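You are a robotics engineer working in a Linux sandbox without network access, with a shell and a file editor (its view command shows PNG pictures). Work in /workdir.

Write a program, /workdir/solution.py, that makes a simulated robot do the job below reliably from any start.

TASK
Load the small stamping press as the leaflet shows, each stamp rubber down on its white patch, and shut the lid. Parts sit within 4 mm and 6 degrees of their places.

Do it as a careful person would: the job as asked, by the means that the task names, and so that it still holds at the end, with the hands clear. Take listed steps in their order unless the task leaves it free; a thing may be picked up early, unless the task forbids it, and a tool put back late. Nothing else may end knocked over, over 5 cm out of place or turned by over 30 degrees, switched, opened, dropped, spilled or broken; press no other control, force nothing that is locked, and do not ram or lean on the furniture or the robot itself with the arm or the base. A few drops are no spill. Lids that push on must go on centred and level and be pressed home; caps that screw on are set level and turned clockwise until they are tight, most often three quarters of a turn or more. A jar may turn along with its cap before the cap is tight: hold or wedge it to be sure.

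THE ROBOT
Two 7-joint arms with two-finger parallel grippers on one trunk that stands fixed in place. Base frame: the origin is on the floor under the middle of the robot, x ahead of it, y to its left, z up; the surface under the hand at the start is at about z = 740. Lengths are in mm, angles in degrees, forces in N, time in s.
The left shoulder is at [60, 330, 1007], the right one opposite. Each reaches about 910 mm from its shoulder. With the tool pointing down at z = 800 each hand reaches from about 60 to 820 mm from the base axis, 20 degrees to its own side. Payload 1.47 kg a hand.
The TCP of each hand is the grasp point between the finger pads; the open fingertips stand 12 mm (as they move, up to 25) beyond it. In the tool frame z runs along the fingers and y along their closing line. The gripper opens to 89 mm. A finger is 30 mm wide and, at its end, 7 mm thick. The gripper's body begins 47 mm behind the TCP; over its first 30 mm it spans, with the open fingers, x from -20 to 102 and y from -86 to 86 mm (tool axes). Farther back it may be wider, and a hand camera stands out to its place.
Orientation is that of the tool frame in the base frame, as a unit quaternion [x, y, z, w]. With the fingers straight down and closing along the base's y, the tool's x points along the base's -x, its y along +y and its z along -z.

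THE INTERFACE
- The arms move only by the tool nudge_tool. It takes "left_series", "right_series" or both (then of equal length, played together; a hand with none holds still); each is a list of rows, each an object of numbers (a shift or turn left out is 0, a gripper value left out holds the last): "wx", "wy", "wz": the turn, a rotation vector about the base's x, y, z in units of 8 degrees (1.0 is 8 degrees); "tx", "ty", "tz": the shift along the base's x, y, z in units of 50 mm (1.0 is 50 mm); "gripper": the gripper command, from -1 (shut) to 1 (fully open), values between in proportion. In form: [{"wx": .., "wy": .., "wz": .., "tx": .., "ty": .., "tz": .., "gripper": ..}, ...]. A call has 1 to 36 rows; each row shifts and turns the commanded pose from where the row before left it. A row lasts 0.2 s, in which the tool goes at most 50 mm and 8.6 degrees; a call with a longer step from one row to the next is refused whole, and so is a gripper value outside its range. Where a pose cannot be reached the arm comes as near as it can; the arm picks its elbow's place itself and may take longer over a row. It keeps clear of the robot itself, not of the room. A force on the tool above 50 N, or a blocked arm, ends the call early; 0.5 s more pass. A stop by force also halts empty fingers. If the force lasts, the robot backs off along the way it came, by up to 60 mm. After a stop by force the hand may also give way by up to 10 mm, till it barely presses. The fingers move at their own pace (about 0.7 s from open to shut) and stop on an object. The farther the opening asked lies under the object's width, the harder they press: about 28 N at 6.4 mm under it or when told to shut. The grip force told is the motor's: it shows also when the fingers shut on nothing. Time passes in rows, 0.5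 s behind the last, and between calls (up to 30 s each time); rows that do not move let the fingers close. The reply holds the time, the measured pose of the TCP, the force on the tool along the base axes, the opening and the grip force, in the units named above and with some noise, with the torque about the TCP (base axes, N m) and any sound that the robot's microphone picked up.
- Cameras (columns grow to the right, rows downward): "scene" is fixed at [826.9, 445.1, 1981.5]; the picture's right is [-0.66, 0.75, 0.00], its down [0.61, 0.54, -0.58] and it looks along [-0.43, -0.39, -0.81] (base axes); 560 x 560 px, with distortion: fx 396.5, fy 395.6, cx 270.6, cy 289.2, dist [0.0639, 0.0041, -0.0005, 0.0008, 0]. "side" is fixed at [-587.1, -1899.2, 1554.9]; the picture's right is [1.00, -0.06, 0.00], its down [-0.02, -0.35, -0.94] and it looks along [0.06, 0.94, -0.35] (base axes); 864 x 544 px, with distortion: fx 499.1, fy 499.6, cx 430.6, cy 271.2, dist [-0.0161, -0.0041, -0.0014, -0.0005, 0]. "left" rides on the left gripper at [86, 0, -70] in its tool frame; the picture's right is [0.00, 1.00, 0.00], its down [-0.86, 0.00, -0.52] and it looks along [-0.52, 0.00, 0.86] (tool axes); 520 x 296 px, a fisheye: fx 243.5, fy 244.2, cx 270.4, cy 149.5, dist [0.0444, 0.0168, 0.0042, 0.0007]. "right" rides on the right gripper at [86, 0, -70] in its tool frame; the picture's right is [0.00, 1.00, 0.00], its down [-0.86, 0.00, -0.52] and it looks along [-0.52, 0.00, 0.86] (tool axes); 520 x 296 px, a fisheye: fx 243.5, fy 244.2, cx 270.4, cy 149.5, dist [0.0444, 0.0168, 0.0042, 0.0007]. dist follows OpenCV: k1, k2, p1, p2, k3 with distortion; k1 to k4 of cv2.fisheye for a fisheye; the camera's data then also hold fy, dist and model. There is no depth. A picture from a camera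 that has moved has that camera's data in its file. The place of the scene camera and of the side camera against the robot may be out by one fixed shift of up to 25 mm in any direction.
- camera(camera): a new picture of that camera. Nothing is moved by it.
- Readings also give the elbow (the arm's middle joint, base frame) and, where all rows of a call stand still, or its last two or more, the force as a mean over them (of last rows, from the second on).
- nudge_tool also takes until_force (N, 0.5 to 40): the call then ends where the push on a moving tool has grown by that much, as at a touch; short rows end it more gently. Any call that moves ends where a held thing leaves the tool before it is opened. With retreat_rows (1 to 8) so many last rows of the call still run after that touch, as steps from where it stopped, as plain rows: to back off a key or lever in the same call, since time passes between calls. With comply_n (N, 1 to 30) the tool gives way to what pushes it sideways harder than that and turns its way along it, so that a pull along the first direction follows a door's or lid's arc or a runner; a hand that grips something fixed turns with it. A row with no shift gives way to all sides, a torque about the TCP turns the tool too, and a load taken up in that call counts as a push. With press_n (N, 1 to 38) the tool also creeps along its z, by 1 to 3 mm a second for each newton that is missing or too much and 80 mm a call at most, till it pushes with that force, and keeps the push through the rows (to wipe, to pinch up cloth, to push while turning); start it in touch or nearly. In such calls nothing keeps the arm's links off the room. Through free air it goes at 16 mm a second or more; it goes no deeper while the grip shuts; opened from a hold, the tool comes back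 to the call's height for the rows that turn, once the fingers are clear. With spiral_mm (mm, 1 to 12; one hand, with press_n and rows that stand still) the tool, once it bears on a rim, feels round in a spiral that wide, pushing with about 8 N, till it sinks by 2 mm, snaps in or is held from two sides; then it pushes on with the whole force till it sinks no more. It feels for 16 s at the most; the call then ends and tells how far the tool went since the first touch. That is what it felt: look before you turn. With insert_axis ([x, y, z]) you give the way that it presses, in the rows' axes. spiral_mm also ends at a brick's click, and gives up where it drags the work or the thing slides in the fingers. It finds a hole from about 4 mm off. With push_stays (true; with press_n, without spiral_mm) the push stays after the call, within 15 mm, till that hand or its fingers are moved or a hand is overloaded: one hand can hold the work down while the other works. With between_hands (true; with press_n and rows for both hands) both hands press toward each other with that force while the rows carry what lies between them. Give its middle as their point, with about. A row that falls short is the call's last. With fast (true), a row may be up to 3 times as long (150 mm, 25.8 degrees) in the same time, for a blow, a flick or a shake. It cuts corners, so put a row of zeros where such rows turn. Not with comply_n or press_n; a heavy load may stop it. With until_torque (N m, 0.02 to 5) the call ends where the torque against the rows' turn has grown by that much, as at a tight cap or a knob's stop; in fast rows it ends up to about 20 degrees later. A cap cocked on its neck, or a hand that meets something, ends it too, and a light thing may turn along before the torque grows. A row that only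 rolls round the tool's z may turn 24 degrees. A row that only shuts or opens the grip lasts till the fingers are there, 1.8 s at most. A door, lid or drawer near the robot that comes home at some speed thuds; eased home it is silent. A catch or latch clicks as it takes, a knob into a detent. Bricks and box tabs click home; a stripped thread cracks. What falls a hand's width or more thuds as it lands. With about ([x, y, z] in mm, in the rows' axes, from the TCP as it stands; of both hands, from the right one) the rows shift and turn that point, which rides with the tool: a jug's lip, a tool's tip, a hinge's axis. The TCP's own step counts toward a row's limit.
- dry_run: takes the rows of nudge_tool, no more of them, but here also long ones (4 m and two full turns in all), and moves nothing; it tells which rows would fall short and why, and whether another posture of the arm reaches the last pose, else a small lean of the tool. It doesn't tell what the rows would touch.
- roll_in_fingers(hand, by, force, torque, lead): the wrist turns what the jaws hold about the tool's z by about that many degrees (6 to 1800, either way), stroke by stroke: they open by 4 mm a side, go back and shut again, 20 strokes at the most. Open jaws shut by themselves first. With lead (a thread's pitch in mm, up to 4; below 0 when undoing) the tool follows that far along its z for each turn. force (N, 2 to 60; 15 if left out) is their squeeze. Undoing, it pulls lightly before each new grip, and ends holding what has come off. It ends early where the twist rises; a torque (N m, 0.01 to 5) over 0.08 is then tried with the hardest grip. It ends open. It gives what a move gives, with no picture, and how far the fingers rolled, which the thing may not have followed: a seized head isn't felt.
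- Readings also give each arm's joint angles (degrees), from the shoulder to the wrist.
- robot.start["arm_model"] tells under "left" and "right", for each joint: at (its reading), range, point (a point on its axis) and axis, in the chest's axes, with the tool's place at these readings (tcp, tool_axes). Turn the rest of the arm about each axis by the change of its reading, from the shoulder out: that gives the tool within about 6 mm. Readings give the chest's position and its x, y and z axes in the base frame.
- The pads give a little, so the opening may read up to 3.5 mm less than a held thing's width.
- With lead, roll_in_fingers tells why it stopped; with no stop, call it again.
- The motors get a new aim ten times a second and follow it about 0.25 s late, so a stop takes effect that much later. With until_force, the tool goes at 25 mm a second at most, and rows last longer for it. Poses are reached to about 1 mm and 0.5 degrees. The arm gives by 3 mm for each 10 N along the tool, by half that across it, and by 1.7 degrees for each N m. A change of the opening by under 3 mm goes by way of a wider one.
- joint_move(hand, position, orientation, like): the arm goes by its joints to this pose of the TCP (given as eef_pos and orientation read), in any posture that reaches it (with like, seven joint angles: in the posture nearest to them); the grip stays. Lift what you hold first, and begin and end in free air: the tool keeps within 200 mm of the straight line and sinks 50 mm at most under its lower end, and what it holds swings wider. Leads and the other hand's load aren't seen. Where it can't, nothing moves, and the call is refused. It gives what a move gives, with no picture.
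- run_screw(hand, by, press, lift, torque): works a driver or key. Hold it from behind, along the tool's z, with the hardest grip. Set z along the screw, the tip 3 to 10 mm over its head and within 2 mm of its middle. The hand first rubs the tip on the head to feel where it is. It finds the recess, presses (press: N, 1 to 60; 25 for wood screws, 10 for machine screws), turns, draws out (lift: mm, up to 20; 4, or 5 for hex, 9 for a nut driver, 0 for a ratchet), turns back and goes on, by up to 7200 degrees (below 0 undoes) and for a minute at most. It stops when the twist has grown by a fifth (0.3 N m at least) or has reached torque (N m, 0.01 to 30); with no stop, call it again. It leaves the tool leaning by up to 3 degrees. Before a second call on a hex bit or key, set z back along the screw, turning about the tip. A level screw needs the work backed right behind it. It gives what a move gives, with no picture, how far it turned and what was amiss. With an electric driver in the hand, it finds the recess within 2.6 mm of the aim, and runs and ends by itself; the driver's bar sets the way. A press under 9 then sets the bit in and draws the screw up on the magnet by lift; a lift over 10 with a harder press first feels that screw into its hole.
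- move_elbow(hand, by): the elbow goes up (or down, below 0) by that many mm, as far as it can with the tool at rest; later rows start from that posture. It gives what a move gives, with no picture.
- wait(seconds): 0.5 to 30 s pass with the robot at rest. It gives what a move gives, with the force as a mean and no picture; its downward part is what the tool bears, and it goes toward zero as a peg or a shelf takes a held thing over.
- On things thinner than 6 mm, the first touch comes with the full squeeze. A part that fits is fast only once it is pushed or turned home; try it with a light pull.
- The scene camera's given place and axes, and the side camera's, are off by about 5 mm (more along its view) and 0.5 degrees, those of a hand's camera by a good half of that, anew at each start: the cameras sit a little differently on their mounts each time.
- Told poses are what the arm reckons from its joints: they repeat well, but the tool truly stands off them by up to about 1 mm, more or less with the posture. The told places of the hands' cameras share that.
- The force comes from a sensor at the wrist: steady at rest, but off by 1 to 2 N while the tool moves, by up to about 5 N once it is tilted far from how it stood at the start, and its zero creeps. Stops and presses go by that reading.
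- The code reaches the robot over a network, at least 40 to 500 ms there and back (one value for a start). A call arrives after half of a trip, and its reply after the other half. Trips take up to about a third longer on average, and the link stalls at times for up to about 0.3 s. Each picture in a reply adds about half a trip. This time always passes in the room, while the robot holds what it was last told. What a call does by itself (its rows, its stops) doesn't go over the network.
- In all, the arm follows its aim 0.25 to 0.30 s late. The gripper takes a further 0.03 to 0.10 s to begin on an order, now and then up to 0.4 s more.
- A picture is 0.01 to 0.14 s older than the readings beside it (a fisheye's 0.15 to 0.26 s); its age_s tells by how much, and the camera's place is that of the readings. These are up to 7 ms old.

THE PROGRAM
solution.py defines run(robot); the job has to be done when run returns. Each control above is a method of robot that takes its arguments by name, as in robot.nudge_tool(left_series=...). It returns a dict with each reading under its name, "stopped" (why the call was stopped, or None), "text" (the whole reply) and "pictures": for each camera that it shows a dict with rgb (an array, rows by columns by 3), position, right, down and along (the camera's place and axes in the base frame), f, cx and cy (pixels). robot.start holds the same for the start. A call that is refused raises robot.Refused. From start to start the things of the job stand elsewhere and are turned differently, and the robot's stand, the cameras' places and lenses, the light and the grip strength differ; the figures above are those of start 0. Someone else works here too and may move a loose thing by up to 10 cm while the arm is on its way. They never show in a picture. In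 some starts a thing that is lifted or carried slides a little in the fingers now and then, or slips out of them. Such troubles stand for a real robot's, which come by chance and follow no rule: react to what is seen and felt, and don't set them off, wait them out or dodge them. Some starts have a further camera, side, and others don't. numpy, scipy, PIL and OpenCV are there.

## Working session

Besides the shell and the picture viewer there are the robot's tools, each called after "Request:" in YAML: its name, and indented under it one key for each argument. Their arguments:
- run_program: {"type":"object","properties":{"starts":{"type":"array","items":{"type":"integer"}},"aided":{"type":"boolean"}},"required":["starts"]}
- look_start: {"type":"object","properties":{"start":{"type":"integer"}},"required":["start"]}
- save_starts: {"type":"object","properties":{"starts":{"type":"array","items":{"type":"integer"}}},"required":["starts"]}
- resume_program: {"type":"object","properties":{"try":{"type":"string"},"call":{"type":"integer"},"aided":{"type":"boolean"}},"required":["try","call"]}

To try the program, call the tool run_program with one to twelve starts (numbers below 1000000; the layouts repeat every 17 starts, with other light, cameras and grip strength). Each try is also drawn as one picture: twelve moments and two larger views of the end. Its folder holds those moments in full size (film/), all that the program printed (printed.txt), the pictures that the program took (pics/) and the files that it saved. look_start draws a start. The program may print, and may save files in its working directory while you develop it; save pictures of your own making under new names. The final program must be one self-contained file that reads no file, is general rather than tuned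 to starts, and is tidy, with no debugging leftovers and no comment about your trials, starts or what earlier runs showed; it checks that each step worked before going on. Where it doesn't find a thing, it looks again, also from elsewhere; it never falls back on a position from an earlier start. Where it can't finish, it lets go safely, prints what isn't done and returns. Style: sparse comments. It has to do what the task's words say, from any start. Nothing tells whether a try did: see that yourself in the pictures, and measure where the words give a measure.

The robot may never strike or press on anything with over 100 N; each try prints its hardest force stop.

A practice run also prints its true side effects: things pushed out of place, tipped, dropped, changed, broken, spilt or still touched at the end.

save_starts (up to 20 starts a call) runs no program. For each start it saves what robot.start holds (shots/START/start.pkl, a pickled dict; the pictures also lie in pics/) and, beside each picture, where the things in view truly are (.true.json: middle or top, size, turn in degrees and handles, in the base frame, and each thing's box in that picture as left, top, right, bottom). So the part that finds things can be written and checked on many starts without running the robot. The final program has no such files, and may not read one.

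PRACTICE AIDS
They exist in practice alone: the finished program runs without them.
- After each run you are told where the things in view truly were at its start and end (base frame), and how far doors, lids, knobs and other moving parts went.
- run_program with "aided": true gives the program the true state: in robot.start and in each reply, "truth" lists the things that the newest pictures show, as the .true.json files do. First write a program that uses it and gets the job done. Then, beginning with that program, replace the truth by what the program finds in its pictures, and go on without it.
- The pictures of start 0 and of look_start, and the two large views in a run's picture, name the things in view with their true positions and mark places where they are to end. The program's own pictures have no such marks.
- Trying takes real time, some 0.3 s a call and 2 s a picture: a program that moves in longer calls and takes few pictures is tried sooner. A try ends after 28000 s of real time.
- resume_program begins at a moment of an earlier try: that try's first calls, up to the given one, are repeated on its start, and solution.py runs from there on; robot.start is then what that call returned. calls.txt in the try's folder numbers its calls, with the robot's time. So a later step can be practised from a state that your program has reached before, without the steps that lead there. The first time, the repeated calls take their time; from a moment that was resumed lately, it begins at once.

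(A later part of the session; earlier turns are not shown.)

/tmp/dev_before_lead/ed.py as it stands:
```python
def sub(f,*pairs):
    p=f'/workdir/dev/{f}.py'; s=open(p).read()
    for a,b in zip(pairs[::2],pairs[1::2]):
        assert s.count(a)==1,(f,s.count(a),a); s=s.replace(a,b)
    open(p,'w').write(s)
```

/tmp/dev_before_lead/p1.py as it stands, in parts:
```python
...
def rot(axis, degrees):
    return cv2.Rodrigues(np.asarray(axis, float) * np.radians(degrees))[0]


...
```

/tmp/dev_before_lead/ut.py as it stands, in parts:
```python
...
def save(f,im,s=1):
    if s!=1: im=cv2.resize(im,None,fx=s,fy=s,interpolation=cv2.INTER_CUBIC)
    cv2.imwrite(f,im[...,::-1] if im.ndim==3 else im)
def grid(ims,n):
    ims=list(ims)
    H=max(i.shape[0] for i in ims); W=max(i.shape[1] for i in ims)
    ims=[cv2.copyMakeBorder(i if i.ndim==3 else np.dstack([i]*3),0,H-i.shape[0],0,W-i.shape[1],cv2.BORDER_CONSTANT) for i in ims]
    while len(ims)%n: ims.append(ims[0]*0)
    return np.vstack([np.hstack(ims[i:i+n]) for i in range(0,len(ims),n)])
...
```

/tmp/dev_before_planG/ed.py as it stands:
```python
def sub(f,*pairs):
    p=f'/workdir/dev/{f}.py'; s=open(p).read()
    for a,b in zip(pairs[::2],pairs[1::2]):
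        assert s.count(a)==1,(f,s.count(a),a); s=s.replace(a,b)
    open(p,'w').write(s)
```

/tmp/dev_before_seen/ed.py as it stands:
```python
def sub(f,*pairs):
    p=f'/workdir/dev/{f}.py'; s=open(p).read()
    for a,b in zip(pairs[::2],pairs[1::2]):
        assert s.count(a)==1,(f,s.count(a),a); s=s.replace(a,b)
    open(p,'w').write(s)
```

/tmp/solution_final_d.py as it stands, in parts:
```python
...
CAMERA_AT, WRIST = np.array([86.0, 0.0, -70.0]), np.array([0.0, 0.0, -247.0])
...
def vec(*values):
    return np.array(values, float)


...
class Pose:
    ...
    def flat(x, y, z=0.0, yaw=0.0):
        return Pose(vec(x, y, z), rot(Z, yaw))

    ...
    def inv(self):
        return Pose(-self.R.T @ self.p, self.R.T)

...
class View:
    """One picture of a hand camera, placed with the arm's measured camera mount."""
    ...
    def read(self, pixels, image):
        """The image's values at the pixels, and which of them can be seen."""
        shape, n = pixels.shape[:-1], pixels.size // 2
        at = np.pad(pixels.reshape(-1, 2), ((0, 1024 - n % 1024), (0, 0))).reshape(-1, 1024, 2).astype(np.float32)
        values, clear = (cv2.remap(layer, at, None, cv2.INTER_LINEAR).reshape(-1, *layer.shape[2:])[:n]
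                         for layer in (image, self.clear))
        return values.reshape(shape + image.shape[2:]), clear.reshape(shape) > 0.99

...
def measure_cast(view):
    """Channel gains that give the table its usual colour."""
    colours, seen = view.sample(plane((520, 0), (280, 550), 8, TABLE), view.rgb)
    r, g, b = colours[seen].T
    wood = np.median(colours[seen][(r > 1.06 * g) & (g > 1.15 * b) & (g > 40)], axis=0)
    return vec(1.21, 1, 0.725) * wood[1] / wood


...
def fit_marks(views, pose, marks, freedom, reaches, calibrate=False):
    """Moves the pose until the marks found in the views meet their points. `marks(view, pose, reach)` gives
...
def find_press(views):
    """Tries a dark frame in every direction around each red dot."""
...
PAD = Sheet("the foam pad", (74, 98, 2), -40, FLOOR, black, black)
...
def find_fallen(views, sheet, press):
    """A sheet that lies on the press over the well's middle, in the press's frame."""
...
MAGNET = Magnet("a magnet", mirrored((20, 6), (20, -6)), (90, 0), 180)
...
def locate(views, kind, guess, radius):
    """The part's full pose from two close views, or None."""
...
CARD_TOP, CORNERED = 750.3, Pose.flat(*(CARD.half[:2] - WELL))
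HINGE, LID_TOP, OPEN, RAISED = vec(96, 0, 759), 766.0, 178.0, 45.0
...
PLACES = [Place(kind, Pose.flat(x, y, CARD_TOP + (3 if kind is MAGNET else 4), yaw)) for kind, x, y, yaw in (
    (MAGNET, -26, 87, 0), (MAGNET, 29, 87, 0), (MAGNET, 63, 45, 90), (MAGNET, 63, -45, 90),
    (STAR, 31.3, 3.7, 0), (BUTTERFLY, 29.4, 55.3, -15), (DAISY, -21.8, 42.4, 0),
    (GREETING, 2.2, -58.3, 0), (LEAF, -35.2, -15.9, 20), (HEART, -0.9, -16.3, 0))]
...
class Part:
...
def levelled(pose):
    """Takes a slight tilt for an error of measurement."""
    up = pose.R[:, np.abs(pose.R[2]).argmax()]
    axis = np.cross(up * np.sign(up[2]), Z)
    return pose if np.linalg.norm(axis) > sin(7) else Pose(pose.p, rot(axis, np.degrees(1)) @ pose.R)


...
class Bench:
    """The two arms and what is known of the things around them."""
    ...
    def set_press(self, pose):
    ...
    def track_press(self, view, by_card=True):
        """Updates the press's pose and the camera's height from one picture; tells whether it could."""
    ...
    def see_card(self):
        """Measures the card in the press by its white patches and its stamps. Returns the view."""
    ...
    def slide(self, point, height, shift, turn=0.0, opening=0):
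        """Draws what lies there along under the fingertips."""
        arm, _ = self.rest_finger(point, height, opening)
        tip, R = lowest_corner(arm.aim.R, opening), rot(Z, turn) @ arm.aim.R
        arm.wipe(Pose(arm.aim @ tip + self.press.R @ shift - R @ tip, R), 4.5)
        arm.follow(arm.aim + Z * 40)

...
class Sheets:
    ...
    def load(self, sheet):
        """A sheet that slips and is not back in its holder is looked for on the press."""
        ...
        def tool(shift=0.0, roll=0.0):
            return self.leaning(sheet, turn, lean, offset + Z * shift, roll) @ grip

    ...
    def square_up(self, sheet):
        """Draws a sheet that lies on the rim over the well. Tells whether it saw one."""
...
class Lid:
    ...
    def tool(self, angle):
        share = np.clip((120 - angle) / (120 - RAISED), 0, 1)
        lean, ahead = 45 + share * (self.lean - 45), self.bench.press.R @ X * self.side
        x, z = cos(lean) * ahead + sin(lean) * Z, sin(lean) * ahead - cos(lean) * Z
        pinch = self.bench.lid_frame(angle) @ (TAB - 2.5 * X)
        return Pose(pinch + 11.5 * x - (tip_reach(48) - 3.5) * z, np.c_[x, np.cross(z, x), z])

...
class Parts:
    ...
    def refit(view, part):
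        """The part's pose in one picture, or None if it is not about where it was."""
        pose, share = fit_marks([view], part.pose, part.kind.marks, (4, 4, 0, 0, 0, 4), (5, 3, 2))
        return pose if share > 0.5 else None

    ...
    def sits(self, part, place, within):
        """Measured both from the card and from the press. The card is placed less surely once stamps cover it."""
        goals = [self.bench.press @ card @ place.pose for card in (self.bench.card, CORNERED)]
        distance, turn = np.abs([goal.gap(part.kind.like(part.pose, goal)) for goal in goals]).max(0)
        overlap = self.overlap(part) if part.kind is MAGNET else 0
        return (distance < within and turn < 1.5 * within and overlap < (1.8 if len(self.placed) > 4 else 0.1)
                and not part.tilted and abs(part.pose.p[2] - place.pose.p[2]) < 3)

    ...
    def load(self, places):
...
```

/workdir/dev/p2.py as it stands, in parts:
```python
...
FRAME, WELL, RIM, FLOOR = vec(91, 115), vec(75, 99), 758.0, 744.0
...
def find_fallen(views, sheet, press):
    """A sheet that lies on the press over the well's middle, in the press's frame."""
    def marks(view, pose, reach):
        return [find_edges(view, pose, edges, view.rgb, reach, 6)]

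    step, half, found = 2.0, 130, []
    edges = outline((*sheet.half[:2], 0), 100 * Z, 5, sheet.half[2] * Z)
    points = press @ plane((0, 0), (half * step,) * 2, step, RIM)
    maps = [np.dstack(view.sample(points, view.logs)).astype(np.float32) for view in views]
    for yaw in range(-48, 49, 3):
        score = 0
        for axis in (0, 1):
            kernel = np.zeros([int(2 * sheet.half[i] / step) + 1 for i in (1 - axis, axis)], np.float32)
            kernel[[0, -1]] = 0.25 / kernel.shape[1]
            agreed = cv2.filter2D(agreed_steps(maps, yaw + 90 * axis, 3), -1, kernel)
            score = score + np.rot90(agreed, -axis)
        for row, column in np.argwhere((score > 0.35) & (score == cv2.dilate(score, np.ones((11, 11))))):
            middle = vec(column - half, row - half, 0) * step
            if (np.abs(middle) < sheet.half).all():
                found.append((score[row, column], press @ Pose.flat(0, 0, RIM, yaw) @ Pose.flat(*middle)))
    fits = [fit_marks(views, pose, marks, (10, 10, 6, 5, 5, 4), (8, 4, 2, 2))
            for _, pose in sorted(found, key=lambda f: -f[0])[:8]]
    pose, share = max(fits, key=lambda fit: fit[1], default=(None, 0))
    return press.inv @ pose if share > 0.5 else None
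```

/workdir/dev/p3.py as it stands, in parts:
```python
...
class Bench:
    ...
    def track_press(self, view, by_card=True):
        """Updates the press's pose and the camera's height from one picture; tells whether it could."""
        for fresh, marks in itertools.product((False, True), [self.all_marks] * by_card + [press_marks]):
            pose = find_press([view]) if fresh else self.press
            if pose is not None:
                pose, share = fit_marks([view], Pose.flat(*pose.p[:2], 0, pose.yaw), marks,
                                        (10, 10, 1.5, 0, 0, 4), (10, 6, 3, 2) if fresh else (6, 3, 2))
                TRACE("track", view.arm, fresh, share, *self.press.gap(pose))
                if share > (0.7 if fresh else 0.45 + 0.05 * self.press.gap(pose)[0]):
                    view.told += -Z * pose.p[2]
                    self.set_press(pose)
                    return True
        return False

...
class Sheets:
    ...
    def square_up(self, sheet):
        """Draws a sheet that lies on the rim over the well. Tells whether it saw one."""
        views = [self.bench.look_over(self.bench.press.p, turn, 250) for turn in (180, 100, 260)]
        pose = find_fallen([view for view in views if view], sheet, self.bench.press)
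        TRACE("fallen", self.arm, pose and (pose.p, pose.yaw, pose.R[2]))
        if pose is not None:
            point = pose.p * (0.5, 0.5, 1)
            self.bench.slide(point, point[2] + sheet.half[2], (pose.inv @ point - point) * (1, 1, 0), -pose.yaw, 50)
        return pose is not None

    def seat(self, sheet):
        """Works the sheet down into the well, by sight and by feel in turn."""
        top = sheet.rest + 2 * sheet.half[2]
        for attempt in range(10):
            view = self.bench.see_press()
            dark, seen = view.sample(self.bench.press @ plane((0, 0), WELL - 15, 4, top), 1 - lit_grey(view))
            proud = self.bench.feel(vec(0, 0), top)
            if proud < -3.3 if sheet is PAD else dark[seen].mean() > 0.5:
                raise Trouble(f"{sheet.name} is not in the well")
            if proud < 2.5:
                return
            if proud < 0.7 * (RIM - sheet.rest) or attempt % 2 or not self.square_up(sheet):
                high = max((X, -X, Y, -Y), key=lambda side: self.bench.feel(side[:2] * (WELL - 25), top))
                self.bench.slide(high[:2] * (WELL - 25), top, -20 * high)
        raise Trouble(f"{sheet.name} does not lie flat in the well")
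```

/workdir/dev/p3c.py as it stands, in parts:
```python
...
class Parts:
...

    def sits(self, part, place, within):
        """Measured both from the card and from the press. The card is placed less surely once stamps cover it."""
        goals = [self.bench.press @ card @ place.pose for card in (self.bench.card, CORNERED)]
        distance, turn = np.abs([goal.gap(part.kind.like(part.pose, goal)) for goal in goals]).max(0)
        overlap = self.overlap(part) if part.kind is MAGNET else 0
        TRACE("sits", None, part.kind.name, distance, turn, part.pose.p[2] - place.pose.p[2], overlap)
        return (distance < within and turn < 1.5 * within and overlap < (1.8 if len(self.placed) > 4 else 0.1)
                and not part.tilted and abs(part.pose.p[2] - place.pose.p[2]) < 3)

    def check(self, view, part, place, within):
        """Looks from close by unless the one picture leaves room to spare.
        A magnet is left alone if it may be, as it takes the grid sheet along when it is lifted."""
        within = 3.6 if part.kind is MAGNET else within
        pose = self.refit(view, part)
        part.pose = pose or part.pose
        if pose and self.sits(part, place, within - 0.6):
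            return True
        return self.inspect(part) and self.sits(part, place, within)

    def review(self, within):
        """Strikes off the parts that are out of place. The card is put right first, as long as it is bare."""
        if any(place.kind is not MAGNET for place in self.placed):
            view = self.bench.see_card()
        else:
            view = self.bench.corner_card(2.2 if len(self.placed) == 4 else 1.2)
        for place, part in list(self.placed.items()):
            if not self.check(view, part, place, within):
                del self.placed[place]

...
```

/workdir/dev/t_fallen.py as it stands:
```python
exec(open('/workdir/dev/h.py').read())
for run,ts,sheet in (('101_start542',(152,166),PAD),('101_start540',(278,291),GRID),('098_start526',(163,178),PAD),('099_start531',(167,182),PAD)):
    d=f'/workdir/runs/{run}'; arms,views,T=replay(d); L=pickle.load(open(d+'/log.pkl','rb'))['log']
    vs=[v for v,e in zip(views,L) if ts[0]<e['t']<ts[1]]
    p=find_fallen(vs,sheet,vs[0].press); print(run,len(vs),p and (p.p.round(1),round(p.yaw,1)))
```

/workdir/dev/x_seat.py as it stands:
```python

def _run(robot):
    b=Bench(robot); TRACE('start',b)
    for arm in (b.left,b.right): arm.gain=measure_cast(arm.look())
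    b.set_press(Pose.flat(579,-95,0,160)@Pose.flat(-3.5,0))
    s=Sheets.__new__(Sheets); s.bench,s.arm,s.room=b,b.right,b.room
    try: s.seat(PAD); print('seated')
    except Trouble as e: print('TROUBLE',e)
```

```bash
cd /workdir && ls runs/105_start1127/pics | grep png | sort -n | awk -F_ '$1>690 && $1<830 {printf "%s_%s ", $1, substr($2,1,1)}'; echo; cat > /tmp/o1127.py <<'E'
exec(open('/workdir/dev/h.py').read())
import json
d='/workdir/runs/105_start1127'
arms={s:types.SimpleNamespace(side=s,mount=np.zeros(6),gain=np.ones(3)) for s in ('left','right')}
def pic(n,s,op=88.8):
    p=json.load(open(f'{d}/pics/{n:03d}_{s}.json')); p['rgb']=cv2.imread(f'{d}/pics/{n:03d}_{s}.png')[...,::-1]
    R=np.array([p['right'],p['down'],p['along']]).T@np.array([[0,1,0],[-0.8556,0,-0.5176],[-0.5176,0,0.8556]])
    return View(p,arms[s],Pose(np.array(p['position'])-R@CAMERA_AT,R),op)
for n,s in ((1,'left'),(2,'right')): arms[s].gain=measure_cast(pic(n,s))
for s,ns in (('left',(27,30,35,39)),('right',(45,50,54,57))):
    vs=[pic(n,s) for n in ns]; p=find_press(vs)
    p,sh=fit_marks(vs,Pose.flat(*p.p[:2],0,p.yaw),press_marks,(20,20,0,0,0,5),(12,8,4,2,2),True); print(s,p.p,p.yaw,sh,arms[s].mount)
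E
python3 /tmp/o1127.py
```

```text
701_l 704_l 707_l 711_l 721_l 732_l 735_l 738_l 742_l 751_l 760_l 765_l 768_l 771_l 774_l 777_l 780_l 783_l 786_l 789_l 792_l 795_l 798_l 801_l 805_l 824_l 827_l 
left [677.84 -68.59  -0.  ] -90.50371917850114 0.9408033826638478 [ 1.49 -0.73 -2.68 -0.06 -0.03  0.54]
right [678.52 -68.48  -0.  ] -89.82342140026547 0.959349593495935 [-0.79 -1.86 -2.92  0.08 -0.15  0.31]
```

```bash
cd /workdir && cat >> /tmp/o1127.py <<'E'
b=Bench.__new__(Bench); b.room={}; b.placed={}; b.lid_angle=OPEN; b.press=None
b.set_press(Pose.flat(678,-69,0,-90.3)); b.card=CORNERED+vec(0.3,0.5,0)
off=[(-1.5,2),(-1.5,2),(.5,0),(1.5,2)]
so=dict(star=(0.2,1.8-1.53*0),butterfly=(1.1,.7),daisy=(-.7,1.6),greeting=(.3,1.3),leaf=(1.7,-.1),heart=(-1.6,1.3))
for i,pl in enumerate(PLACES):
    o=off[i] if i<4 else so[pl.kind.name.split()[1]]
    b.placed[pl]=Part(pl.kind,b.press@(CORNERED@pl.pose+vec(*o,0)),1.0); print(pl.kind.name,(CORNERED@pl.pose).p,o)
def TRACE(tag,arm,*a):
    if tag in('sits','refit','see card','track'): print('   ',tag,*[np.round(x,2) if not isinstance(x,str) else x for x in a])
v=pic(765,'left'); b.press_views=lambda by_card=True:[v] if b.track_press(v,by_card) else []
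b.see_card()
P=Parts.__new__(Parts); P.bench=b; P.placed=b.placed
for pl,part in b.placed.items():
    pose=P.refit(v,part); part.pose=pose or part.pose; print(pl.kind.name,(b.press.inv@part.pose.p-(CORNERED@pl.pose).p),P.sits(part,pl,3.0 if pl.kind is MAGNET else 2.4))
for n in (768,774,780,786,792,798):
    vs=[pic(n,'left'),pic(n+3,'left')]; b.track_press(vs[1])
    c=(vs[0].tool.p+vs[1].tool.p)/2+vs[0].tool.R@vec(22,0,75)
    pl,part=min(b.placed.items(),key=lambda kv:np.linalg.norm((kv[1].pose.p-c)[:2]))
    f=locate(vs,part.kind,part.pose,30); print(n,pl.kind.name,(CORNERED@pl.pose).p,f and (b.press.inv@f[0].p-(CORNERED@pl.pose).p,f[1]))
    if f: part.pose=levelled(f[0]); print('  ->',P.sits(part,pl,3.6 if pl.kind is MAGNET else 3.0))
save('/tmp/o.png',grid([u8(pic(n,'left').rgb) for n in (765,768,771,774,777,780)],2)) if 0 else None
E
python3 /tmp/o1127.py
```

```text
left [677.84 -68.59  -0.  ] -90.50371917850114 0.9408033826638478 [ 1.49 -0.73 -2.68 -0.06 -0.03  0.54]
right [678.52 -68.48  -0.  ] -89.82342140026547 0.959349593495935 [-0.79 -1.86 -2.92  0.08 -0.15  0.31]
a magnet [-44.   69.  753.3] (-1.5, 2)
a magnet [ 11.   69.  753.3] (-1.5, 2)
a magnet [ 45.   27.  753.3] (0.5, 0)
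a magnet [ 45.  -63.  753.3] (1.5, 2)
the star stamp [ 13.3 -14.3 754.3] (0.2, 1.8)
the butterfly stamp [ 11.4  37.3 754.3] (1.1, 0.7)
the daisy stamp [-39.8  24.4 754.3] (-0.7, 1.6)
the greeting stamp [-15.8 -76.3 754.3] (0.3, 1.3)
the leaf stamp [-53.2 -33.9 754.3] (1.7, -0.1)
the heart stamp [-18.9 -34.3 754.3] (-1.6, 1.3)Traceback (most recent call last):
  File "/tmp/o1127.py", line 23, in <module>
    b.see_card()
    ~~~~~~~~~~^^
  File "/tmp/all.py", line 1343, in see_card
    for view in self.press_views(by_card=False):
                ~~~~~~~~~~~~~~~~^^^^^^^^^^^^^^^
  File "/tmp/o1127.py", line 22, in <lambda>
    v=pic(765,'left'); b.press_views=lambda by_card=True:[v] if b.track_press(v,by_card) else []
                                                                ~~~~~~~~~~~~~^^^^^^^^^^^
  File "/tmp/all.py", line 1317, in track_press
    TRACE("track", view.arm, fresh, share, *self.press.gap(pose))
    ~~~~~^^^^^^^^^^^^^^^^^^^^^^^^^^^^^^^^^^^^^^^^^^^^^^^^^^^^^^^^
  File "/tmp/o1127.py", line 21, in TRACE
    if tag in('sits','refit','see card','track'): print('   ',tag,*[np.round(x,2) if not isinstance(x,str) else x for x in a])
                                                                    ~~~~~~~~^^^^^
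    return _wrapfunc(a, 'round', decimals=decimals, out=out)
    return _wrapit(obj, method, *args, **kwds)
    result = getattr(arr, method)(*args, **kwds)
numpy._core._exceptions._UFuncOutputCastingError: Cannot cast ufunc 'multiply' output from dtype('float64') to dtype('bool') with casting rule 'same_kind'
```

```bash
cd /workdir && sed -i 's/np.round(x,2) if not isinstance(x,str) else x/np.round(x,2) if not isinstance(x,(str,bool)) else x/' /tmp/o1127.py && python3 /tmp/o1127.py | tail -n +13
```

```text
    track False 0.98 0.87 -0.2
    see card [0.62 0.93 0.  ] -0.04 0.9
    refit a magnet 1.0 1.18 0.44
    sits a magnet 3.14 0.49 0.0 -1.89
a magnet [-0.89  3.01  0.  ] False
    refit a magnet 1.0 0.9 -0.08
    sits a magnet 2.81 0.08 0.0 -1.74
a magnet [-0.9   2.67  0.  ] True
    refit a magnet 1.0 0.38 -0.31
    sits a magnet 0.81 0.31 0.0 -0.02
a magnet [0.77 0.27 0.  ] True
    refit a magnet 1.0 1.17 0.23
    sits a magnet 3.51 0.27 0.0 -0.84
a magnet [1.52 3.17 0.  ] False
    refit the star stamp 1.0 0.69 -0.14
    sits the star stamp 2.49 0.14 0.0 0
the star stamp [0.15 2.49 0.  ] False
    refit the butterfly stamp 0.73 1.04 -0.18
    sits the butterfly stamp 2.34 0.18 0.0 0
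the butterfly stamp [2.03 1.16 0.  ] True
    refit the daisy stamp 1.0 0.52 0.97
    sits the daisy stamp 1.96 1.01 0.0 0
the daisy stamp [-0.3   1.94  0.  ] True
    refit the greeting stamp 0.94 0.39 -0.1
    sits the greeting stamp 1.68 0.1 0.0 0
the greeting stamp [0.56 1.59 0.  ] True
    refit the leaf stamp 0.84 1.24 -0.03
    sits the leaf stamp 1.65 0.03 0.0 0
the leaf stamp [1.26 1.06 0.  ] True
    refit the heart stamp 1.0 1.55 -0.24
    sits the heart stamp 1.63 0.24 0.0 0
the heart stamp [-0.09  1.63  0.  ] True
    track False 0.94 1.76 0.11
768 a magnet [-44.   69.  753.3] (array([-2.  ,  3.24, -0.76]), np.float64(1.0))
    sits a magnet 3.81 0.46 -0.76 -2.13
  -> False
    track False 0.97 0.64 0.12
774 a magnet [ 11.   69.  753.3] (array([-1.44,  2.8 , -1.13]), np.float64(1.0))
    sits a magnet 3.15 0.23 -1.13 -1.82
  -> True
    track False 0.97 2.68 -0.28
780 a magnet [ 45.  -63.  753.3] (array([ 1.54,  1.6 , -0.28]), np.float64(0.9015151515151515))
    sits a magnet 2.22 0.17 -0.28 -0.89
  -> True
    track False 0.96 2.77 -0.06
786 the butterfly stamp [ 11.4  37.3 754.3] (array([1.6 , 0.94, 1.19]), np.float64(0.8936170212765957))
    sits the butterfly stamp 1.86 0.27 1.19 0
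  -> True
    track False 0.96 3.43 0.04
792 the leaf stamp [-53.2 -33.9 754.3] (array([1.3 , 0.46, 1.16]), np.float64(0.8846153846153846))
    sits the leaf stamp 1.38 0.28 1.16 0
  -> True
    track False 0.94 0.35 -0.05
798 the leaf stamp [-53.2 -33.9 754.3] (array([0.62, 0.24, 0.7 ]), np.float64(0.7339743589743589))
    sits the leaf stamp 0.72 0.83 0.7 0
  -> True
```

```bash
cd /workdir && cat > /tmp/ed1.py <<'E'
exec(open('dev/ed.py').read())
sub('p3c','''    def sits(self, part, place, within):''','''    def stamped(self):
        return any(place.kind is not MAGNET for place in self.placed)

    def sits(self, part, place, within):''')
sub('p3c','''(1.8 if len(self.placed) > 4 else 0.1)''','''(2.2 if self.stamped() else 0.1)''')
sub('p3c','''        """Looks from close by unless the one picture leaves room to spare.
        A magnet is left alone if it may be, as it takes the grid sheet along when it is lifted."""
        within = 3.6 if part.kind is MAGNET else within
''','''        """Looks from close by unless the one picture leaves room to spare. A lifted magnet takes the grid sheet
        along, so one that sat well is only taken from beside the stamps if it is off by more than a picture's error."""
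        if part.kind is MAGNET:
            within = 3.6 + 0.9 * (place in self.placed and self.stamped())
''')
sub('p3c','''        if any(place.kind is not MAGNET for place in self.placed):
            view = self.bench.see_card()''','''        if self.stamped():
            view = self.bench.see_card()''')
sub('p2','for yaw in range(-48, 49, 3):\n        score = 0','for yaw in range(-90, 90, 3):\n        score = 0')
sub('p3','''        """Draws a sheet that lies on the rim over the well. Tells whether it saw one."""''','''        """Draws a sheet that lies askew on the rim over the well. Tells whether it saw one."""''')
sub('p3','''        if pose is not None:
            point = pose.p * (0.5, 0.5, 1)
            self.bench.slide(point, point[2] + sheet.half[2], (pose.inv @ point - point) * (1, 1, 0), -pose.yaw, 50)
        return pose is not None
''','''        if pose is None or np.linalg.norm(pose.p[:2]) < 5 and abs(pose.yaw) < 3:
            return False
        point, turn = pose.p * (0.5, 0.5, 1), np.clip(-pose.yaw, -45, 45)
        shift = rot(Z, pose.yaw + turn) @ (pose.inv @ point) - point
        self.bench.slide(point, point[2] + sheet.half[2], shift * (1, 1, 0), turn, 50)
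        return True
''')
sub('p3','''            if proud < 0.7 * (RIM - sheet.rest) or attempt % 2 or not self.square_up(sheet):''','''            by_sight = attempt % 3 != (2 if proud > 0.7 * (RIM - sheet.rest) else 0)
            if not (by_sight and self.square_up(sheet)):''')
E
python3 /tmp/ed1.py; grep -n "def agreed_steps" -A16 dev/p2.py; grep -n "def wipe" -A22 dev/p1.py; sed -n 120,200p runs/105_start1123/calls.txt | awk '{printf "%s:%s:%s ", $1,$2,substr($4,1,5)}'; ls runs/105_start1123/pics | grep png | sort -n | awk -F_ '$1>100 {printf "%s_%s ", $1, substr($2,1,1)}'
```

```text
204:def agreed_steps(maps, yaw, gain=1):
205-    """Steps from row to row that all level maps show when they are turned by the yaw."""
206-    steps, seen, turn = [], [], cv2.getRotationMatrix2D((len(maps[0]) // 2,) * 2, yaw, 1)
207-    for image in (cv2.warpAffine(m, turn, m.shape[:2]) for m in maps):
208-        change = np.linalg.norm(cv2.Sobel(cv2.blur(image[..., :3], (5, 1)), -1, 0, 1), axis=2)
209-        steps.append(cv2.dilate(np.tanh(gain * change), np.ones((3, 1))))
210-        seen.append(cv2.erode(image[..., 3], np.ones((5, 5))) > 0.99)
211-    return np.where(np.sum(seen, 0) >= 2, np.where(seen, steps, 1).min(0), 0.5).astype(np.float32)
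212-
213-
214-def upper_edges(views, near, height, length):
215-    """Straight edges of that length that the views agree on at that height, as poses with z across the edge."""
216-    step, half, found = 2.0, 150, []
217-    maps = [np.dstack(view.sample(plane(near, (half * step,) * 2, step, height), view.logs)).astype(np.float32)
218-            for view in views]
219-    for yaw in range(-51, 52, 3):
220-        kernel = np.r_[np.full(12, -0.5 / 24), np.full(int(length / step), step / length), np.full(12, -0.5 / 24)]
392:    def wipe(self, goal, force):
393-        """Keeps pressing down with that force on the way to the goal."""
394-        count = min(int(np.abs(self.aim.gap(goal)).max() / 1.5) + 1, 24)
395-        rows = rows_between(self.aim, self.aim, 8) + rows_between(self.aim, goal, count) + rows_between(goal, goal, 4)
396-        self._call("nudge_tool", **{f"{self.side}_series": rows}, press_n=force, insert_axis=[0, 0, -1])
397-        self.aim = self.pose
398-
399-    def trim(self, goal, within=0.5):
400-        """Takes out what the last move left over."""
401-        for _ in range(3):
402-            now = self.pose
403-            turn = goal.R @ now.R.T
404-            if np.linalg.norm(goal.p - now.p) < within and np.linalg.norm(turn_of(turn)) < 0.3:
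405-                break
406-            self.follow(Pose(self.aim.p + 0.8 * (goal.p - now.p), rot(turn_of(turn), 0.8) @ self.aim.R), speed=30)
407-            self.aim = goal
408-
409-    def touch(self, shift, speed=6.0, force=2.0):
410-        """Feels its way along the shift. Returns how far it got before a touch, or None."""
411-        start = self.aim
412-        return (self.pose.p - start.p) @ unit(shift) if self.follow(start + shift, speed=speed, guard=force) else None
413-
414-    def grip(self, opening):
120:187.6:camer 121:189.3:joint 122:190.6:wait 123:190.9:camer 124:195.9:joint 125:197.2:wait 126:197.4:camer 127:202.1:joint 128:203.4:wait 129:203.7:camer 130:205.3:joint 131:206.6:wait 132:206.9:camer 133:208.6:joint 134:209.9:wait 135:210.2:camer 136:214.1:joint 137:215.4:wait 138:215.7:camer 139:217.7:nudge 140:219.1:joint 141:221.5:nudge 142:223.6:nudge 143:225.0:nudge 144:226.0:nudge 145:227.3:joint 146:229.7:nudge 147:233.1:nudge 148:234.4:nudge 149:235.4:nudge 150:237.2:joint 151:239.9:nudge 152:241.1:nudge 153:242.2:nudge 154:244.0:joint 155:246.8:nudge 156:248.2:nudge 157:249.8:nudge 158:252.6:joint 159:255.9:joint 160:258.3:nudge 161:263.4:nudge 162:264.8:nudge 163:265.8:nudge 164:268.9:joint 165:272.2:joint 166:274.9:nudge 167:281.0:nudge 168:282.2:nudge 169:283.8:joint 170:285.4:nudge 171:286.7:wait 172:287.0:camer 173:288.8:nudge 174:290.2:joint 175:292.8:nudge 176:294.6:nudge 177:295.8:nudge 178:296.9:nudge 179:298.1:joint 180:300.6:nudge 181:303.8:nudge 182:305.1:nudge 183:306.1:nudge 184:307.7:joint 185:310.4:nudge 186:311.7:nudge 187:312.7:nudge 188:314.6:joint 189:317.3:nudge 190:318.7:nudge 191:319.7:nudge 192:322.5:joint 193:325.8:joint 194:328.2:nudge 195:332.9:nudge 196:334.1:nudge 197:335.1:nudge 198:336.4:joint 199:338.9:nudge 200:340.1:nudge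 104_r 108_r 111_r 115_r 118_r 121_r 125_r 128_r 131_r 135_r 138_r 141_r 145_r 148_r 151_r 155_r 158_r 162_r 165_r 169_r 172_r 175_r 215_r 252_l 262_l 265_l 268_l 279_l 316_l 356_r 395_r 433_r 471_r 508_r 
```

```bash
cd /workdir && python3 dev/t_fallen.py; cat > /tmp/o1123.py <<'E'
exec(open('/tmp/o1127.py').read().split("for s,ns in")[0].replace('1127','1123'))
press=Pose.flat(651,10,0,151)@Pose.flat(-3.5,0)
vs=[pic(n,'left') for n in (262,265,268)]
t=time.time(); p=find_fallen(vs,PAD,press); print(p and (p.p,p.yaw,p.R[2]),time.time()-t)
print('true',press.inv@vec(692,1,760),73-151)
E
python3 /tmp/o1123.py; sed -i 's/Pose.flat(579,-95,0,160)/Pose.flat(651,10,0,151)/' dev/x_seat.py; sh mk.sh dev/x_seat.py dev/x3.py 2>&1 | tail -3; cat mk.sh; cat dev/x_seat.py | head -3
```

```text
101_start542 3 (array([  6.6,  -2.4, 769.7]), -0.1)
101_start540 3 (array([  3. ,   7.9, 759.8]), -0.8)
098_start526 3 (array([-12.4,  -0.3, 762.7]), -0.7)
099_start531 3 (array([ -1.3,  -1.1, 762.5]), -0.0)
(array([-54.98,  -4.78, 764.02]), -63.53233318572063, array([0.04, 0.03, 1.  ])) 2.2234342098236084
true [-36.72 -12.01 760.  ] -78
cd /workdir; cat dev/p1.py dev/p2a.py dev/p2.py dev/p2c.py dev/p2d.py dev/p2e.py dev/p3*.py "$@" > solution.py; python3 -m pyflakes solution.py 2>/dev/null | head; python3 -c "import ast;ast.parse(open('solution.py').read())"

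def _run(robot):
    b=Bench(robot); TRACE('start',b)
```

Request:
resume_program:
  try: "105_start1123"
  call: 139
  aided: true

```text
start 1123: the program ran to its end; ended at 318 s after 57 calls; force stops 0; side effects: none; picture: runs/109_start1123/film.png
truly, at the start (base frame, mm): small stamping press middle [651.0, 10.0, 749.0], turned 151.0 degrees; daisy rubber stamp middle [745.0, 362.0, 752.0], turned 90.0 degrees; butterfly rubber stamp middle [745.0, 298.0, 752.0], turned 90.0 degrees; star rubber stamp middle [747.0, 234.0, 752.0], turned 90.0 degrees; leaf rubber stamp middle [678.0, 370.0, 752.0], turned 90.0 degrees; heart rubber stamp middle [678.0, 322.0, 752.0], turned 90.0 degrees; greeting rubber stamp middle [678.0, 248.0, 752.0], turned 90.0 degrees; teal magnet middle [695.0, 438.0, 744.0], turned -176.0 degrees; teal magnet middle [804.0, 289.0, 744.0], turned 93.0 degrees; teal magnet middle [511.0, 317.0, 744.0], turned 170.0 degrees; teal magnet middle [562.0, 440.0, 744.0], turned -29.0 degrees; lilac card panel middle [636.0, -300.0, 803.0], turned -86.0 degrees; magnetic grid sheet middle [639.0, -340.0, 820.0], turned -86.0 degrees; thick foam pad middle [641.0, -380.0, 820.0], turned 94.0 degrees; small press lid middle [486.0, 103.0, 760.0], turned to 178.0 degrees (shut 0.0, open 178.0); sheet holder middle [639.0, -340.0, 756.0], turned -86.0 degrees
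truly, at the end (base frame, mm): small stamping press middle [651.0, 10.0, 749.0], turned 151.0 degrees; daisy rubber stamp middle [745.0, 362.0, 752.0], turned 90.0 degrees; butterfly rubber stamp middle [745.0, 298.0, 752.0], turned 90.0 degrees; star rubber stamp middle [747.0, 234.0, 752.0], turned 90.0 degrees; leaf rubber stamp middle [678.0, 370.0, 752.0], turned 90.0 degrees; heart rubber stamp middle [678.0, 322.0, 752.0], turned 90.0 degrees; greeting rubber stamp middle [678.0, 248.0, 752.0], turned 90.0 degrees; teal magnet middle [695.0, 438.0, 744.0], turned -176.0 degrees; teal magnet middle [804.0, 289.0, 744.0], turned 93.0 degrees; teal magnet middle [511.0, 317.0, 744.0], turned 170.0 degrees; teal magnet middle [562.0, 440.0, 744.0], turned -29.0 degrees; lilac card panel middle [636.0, -300.0, 803.0], turned 94.0 degrees; magnetic grid sheet middle [639.0, -340.0, 820.0], turned 94.0 degrees; thick foam pad middle [694.0, -25.0, 760.0], turned 88.0 degrees; small press lid middle [486.0, 103.0, 760.0], turned to 178.0 degrees (shut 0.0, open 178.0); press leaflet middle [905.0, 15.0, 873.0], turned -90.0 degrees
truly, parts that move: small press lid turns from 0 (shut) to 178 (open) degrees: 178 at the start, 178 to 178 on the way, 178 at the end
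Not done: opening the lid, foam pad, grid sheet, card, magnets, stamps, shutting the lid (the left camera gets no steady view of the press).
fo53.9/y-63 gr355.8/y-57/t90 li322.4/y-57/t90 te390.6/y-58 te377.1/y19 te323.4/y-71 te258.2/y32 st230.1/y119 bu338.3/y134 da400.3/y119 gr182.9/y119 le222.3/y-81/t0 he293.2/y119 lid[178.0]
```

```bash
cd /workdir && sh mk.sh dev/x3.py dev/x_seat.py
```

```text
(no output)
```

Request:
resume_program:
  try: "105_start1123"
  call: 139
  aided: true

```text
start 1123: the program ran to its end; ended at 830 s after 298 calls; force stops 0; side effects: none; picture: runs/110_start1123/film.png
truly, at the start (base frame, mm): small stamping press middle [651.0, 10.0, 749.0], turned 151.0 degrees; daisy rubber stamp middle [745.0, 362.0, 752.0], turned 90.0 degrees; butterfly rubber stamp middle [745.0, 298.0, 752.0], turned 90.0 degrees; star rubber stamp middle [747.0, 234.0, 752.0], turned 90.0 degrees; leaf rubber stamp middle [678.0, 370.0, 752.0], turned 90.0 degrees; heart rubber stamp middle [678.0, 322.0, 752.0], turned 90.0 degrees; greeting rubber stamp middle [678.0, 248.0, 752.0], turned 90.0 degrees; teal magnet middle [695.0, 438.0, 744.0], turned -176.0 degrees; teal magnet middle [804.0, 289.0, 744.0], turned 93.0 degrees; teal magnet middle [511.0, 317.0, 744.0], turned 170.0 degrees; teal magnet middle [562.0, 440.0, 744.0], turned -29.0 degrees; lilac card panel middle [636.0, -300.0, 803.0], turned -86.0 degrees; magnetic grid sheet middle [639.0, -340.0, 820.0], turned -86.0 degrees; thick foam pad middle [641.0, -380.0, 820.0], turned 94.0 degrees; small press lid middle [486.0, 103.0, 760.0], turned to 178.0 degrees (shut 0.0, open 178.0); sheet holder middle [639.0, -340.0, 756.0], turned -86.0 degrees
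truly, at the end (base frame, mm): small stamping press middle [651.0, 10.0, 749.0], turned 151.0 degrees; daisy rubber stamp middle [745.0, 362.0, 752.0], turned 90.0 degrees; butterfly rubber stamp middle [745.0, 298.0, 752.0], turned 90.0 degrees; star rubber stamp middle [747.0, 234.0, 752.0], turned 90.0 degrees; leaf rubber stamp middle [678.0, 370.0, 752.0], turned 90.0 degrees; heart rubber stamp middle [678.0, 322.0, 752.0], turned 90.0 degrees; greeting rubber stamp middle [678.0, 248.0, 752.0], turned 90.0 degrees; teal magnet middle [695.0, 438.0, 744.0], turned -176.0 degrees; teal magnet middle [804.0, 289.0, 744.0], turned 93.0 degrees; teal magnet middle [511.0, 317.0, 744.0], turned 170.0 degrees; teal magnet middle [562.0, 440.0, 744.0], turned -29.0 degrees; lilac card panel middle [636.0, -300.0, 803.0], turned 94.0 degrees; magnetic grid sheet middle [639.0, -340.0, 820.0], turned 94.0 degrees; thick foam pad middle [689.0, -21.0, 761.0], turned 84.0 degrees; small press lid middle [486.0, 103.0, 760.0], turned to 178.0 degrees (shut 0.0, open 178.0); press leaflet middle [905.0, 15.0, 873.0], turned -90.0 degrees
truly, parts that move: small press lid turns from 0 (shut) to 178 (open) degrees: 178 at the start, 178 to 178 on the way, 178 at the end
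TROUBLE the foam pad does not lie flat in the well
fo48.0/y-67 gr355.8/y-57/t90 li322.5/y-57/t90 te390.4/y-58 te377.3/y19 te323.5/y-71 te258.4/y32 st230.2/y119 bu338.4/y134 da400.2/y119 gr182.7/y119 le222.3/y-81/t0 he293.1/y119 lid[178.0]
```

```bash
cd /workdir && cat runs/110_start1123/trace.txt | cut -c1-200
```

```text
228 track False 0.77 3.3 -0.17  l o88.8
236 feel [0. 0.] 10.4  l o0.0
252 fallen [-55.5   9.7 764.8] -62.7 [0. 0. 1.]  r o0.0
274 slide [50.8 11.3 -0. ] [ 0.8 -0.9  5.3]  l o50.4
280 track False 0.75 0.19 -0.03  l o88.8
288 feel [0. 0.] 10.8  l o0.0
303 fallen [-51.8   9.  764.2] -60.8 [0. 0. 1.]  r o0.0
325 slide [47.4 10.6 -0. ] [ 2.7 -2.   3.8]  l o50.4 |thick  [-47.1  10.8 760. ] y-61 t1
331 track False 0.75 0.24 0.02  l o88.8
340 feel [0. 0.] 10.7  l o0.0
349 feel [50.  0.] 4.3  l o0.0
360 feel [-50.  -0.] 13.4  r o0.0
368 feel [ 0. 74.] 13.4  r o0.0
383 feel [ -0. -74.] -4.7  l o0.0
400 slide [20.  0.  0.] [ 3.1 -2.7  4.6]  r o0.0
406 track False 0.69 6.8 -0.22  r o88.8
406 track False 0.69 6.8 -0.22  r o88.8
411 track False 0.78 7.6 -0.10  r o88.8
411 track False 0.78 7.6 -0.10  r o88.8
411 track True 0.78 7.7 -0.09  r o88.8
422 feel [0. 0.] 10.6  r o0.0
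436 fallen [-51.8   6.2 756.7] -60.6 [-0.  0.  1.]  r o88.8
457 slide [46.4 13.  -0. ] [ 2.5 -2.5  4.2]  r o50.4
463 track False 0.69 5.8 -0.14  r o88.8
463 track False 0.69 5.8 -0.14  r o88.8
468 track False 0.75 0.33 -0.02  r o88.8
478 feel [0. 0.] 10.6  r o0.0
493 fallen [-52.4   6.2 756.8] -60.6 [-0.  0.  1.]  r o88.8
514 slide [46.9 13.2 -0. ] [ 1.9 -3.6  4.7]  r o50.8
520 track False 0.68 6.2 -0.10  r o88.8
520 track False 0.68 6.2 -0.10  r o88.8
524 track False 0.76 0.39 0.02  r o88.8
535 feel [0. 0.] 10.5  r o0.0
544 feel [50.  0.] 3.9  r o0.0
551 feel [-50.  -0.] 13.6  r o0.0
558 feel [ 0. 74.] 13.4  r o0.0
574 feel [ -0. -74.] -4.8  l o0.0
590 slide [20.  0.  0.] [ 3.2 -3.2  4.8]  r o0.0
596 track False 0.68 5.7 -0.12  r o88.8
596 track False 0.68 5.7 -0.12  r o88.8
600 track False 0.76 0.35 -0.03  r o88.8
611 feel [0. 0.] 10.4  r o0.0
626 fallen [-52.1   7.  756.4] -60.9 [-0.  0.  1.]  r o88.8
647 slide [47.  12.5 -0. ] [ 1.  -3.6  5.5]  r o50.4 |thick  [-46.2  11.3 760. ] y-62 t1
653 track False 0.69 5.9 -0.09  r o88.8
653 track False 0.69 5.9 -0.09  r o88.8
658 track False 0.77 0.13 0.03  r o88.8
668 feel [0. 0.] 10.5  r o0.0
683 fallen [-51.9   7.6 756.4] -61.1 [-0.  0.  1.]  r o88.8
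703 slide [47.  11.9 -0. ] [ 1.1 -3.7  5.3]  r o50.4 |thick  [-46.7  12.2 760. ] y-62 t1
709 track False 0.68 6.2 -0.14  r o88.8
709 track False 0.68 6.2 -0.14  r o88.8
713 track False 0.76 0.18 -0.00  r o88.8
724 feel [0. 0.] 10.4  r o0.0
733 feel [50.  0.] 3.9  r o0.0
740 feel [-50.  -0.] 13.4  r o0.0
746 feel [ 0. 74.] 13.5  r o0.0
762 feel [ -0. -74.] -4.8  l o0.0
775 slide [ -0. -20.  -0.] [-0.9 -2.8  4.2]  l o0.0 |thick  [-50.1  -2.3 760. ] y-63 t1
781 track False 0.81 7.8 0.20  l o88.8
781 track False 0.81 7.8 0.20  l o88.8
781 track True 0.80 7.8 0.19  l o88.8
791 feel [0. 0.] 10.8  l o0.0
806 fallen [-54.4  -1.6 764.3] -62.7 [0. 0. 1.]  r o0.0
828 slide [45.8 20.6 -0. ] [ 2.8 -1.1  4. ]  l o50.4 |thick  [-44.8   8.7 760. ] y-67 t2
END fo48.0/y-67 gr355.8/y-57/t90 li322.5/y-57/t90 te390.4/y-58 te377.3/y19 te323.5/y-71 te258.4/y32 st230.2/y119 bu338.4/y134 da400.2/y119 gr182.7/y119 le222.3/y-81/t0 he293.1/y119 lid[178.0]
```

```bash
cd /workdir && cat > /tmp/ed2.py <<'E'
exec(open('dev/ed.py').read())
sub('p2','for yaw in range(-90, 90, 3):\n        score = 0','for yaw in range(-48, 49, 3):\n        score = 0')
sub('p3','''        """Draws a sheet that lies askew on the rim over the well. Tells whether it saw one."""''','''        """Draws a sheet that lies on the rim over the well. Tells whether it saw one."""''')
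sub('p3','''        if pose is None or np.linalg.norm(pose.p[:2]) < 5 and abs(pose.yaw) < 3:
            return False
        point, turn = pose.p * (0.5, 0.5, 1), np.clip(-pose.yaw, -45, 45)
        shift = rot(Z, pose.yaw + turn) @ (pose.inv @ point) - point
        self.bench.slide(point, point[2] + sheet.half[2], shift * (1, 1, 0), turn, 50)
        return True
''','''        if pose is not None:
            point = pose.p * (0.5, 0.5, 1)
            self.bench.slide(point, point[2] + sheet.half[2], (pose.inv @ point - point) * (1, 1, 0), -pose.yaw, 50)
        return pose is not None
''')
sub('p3','''            by_sight = attempt % 3 != (2 if proud > 0.7 * (RIM - sheet.rest) else 0)
            if not (by_sight and self.square_up(sheet)):''','''            if proud < 0.7 * (RIM - sheet.rest) or attempt % 2 or not self.square_up(sheet):''')
E
python3 /tmp/ed2.py; sh final.sh; diff solution.py /tmp/solution_final_d.py; python3 dev/lint.py; wc solution.py; cp solution.py /tmp/solution_final_e.py
```

```text
2196 solution.py
2083,2085d2082
<     def stamped(self):
<         return any(place.kind is not MAGNET for place in self.placed)
< 
2091c2088
<         return (distance < within and turn < 1.5 * within and overlap < (2.2 if self.stamped() else 0.1)
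---
>         return (distance < within and turn < 1.5 * within and overlap < (1.8 if len(self.placed) > 4 else 0.1)
2095,2098c2092,2094
<         """Looks from close by unless the one picture leaves room to spare. A lifted magnet takes the grid sheet
<         along, so one that sat well is only taken from beside the stamps if it is off by more than a picture's error."""
<         if part.kind is MAGNET:
<             within = 3.6 + 0.9 * (place in self.placed and self.stamped())
---
>         """Looks from close by unless the one picture leaves room to spare.
>         A magnet is left alone if it may be, as it takes the grid sheet along when it is lifted."""
>         within = 3.6 if part.kind is MAGNET else within
2107c2103
<         if self.stamped():
---
>         if any(place.kind is not MAGNET for place in self.placed):
once: ['__add__', '__matmul__']
undefined: {'trouble'}
doubt 862 unused {'pose', 'views'}
templates 918 unused {'close'}
attr never read: set()
  2196  12827 104913 solution.py
```

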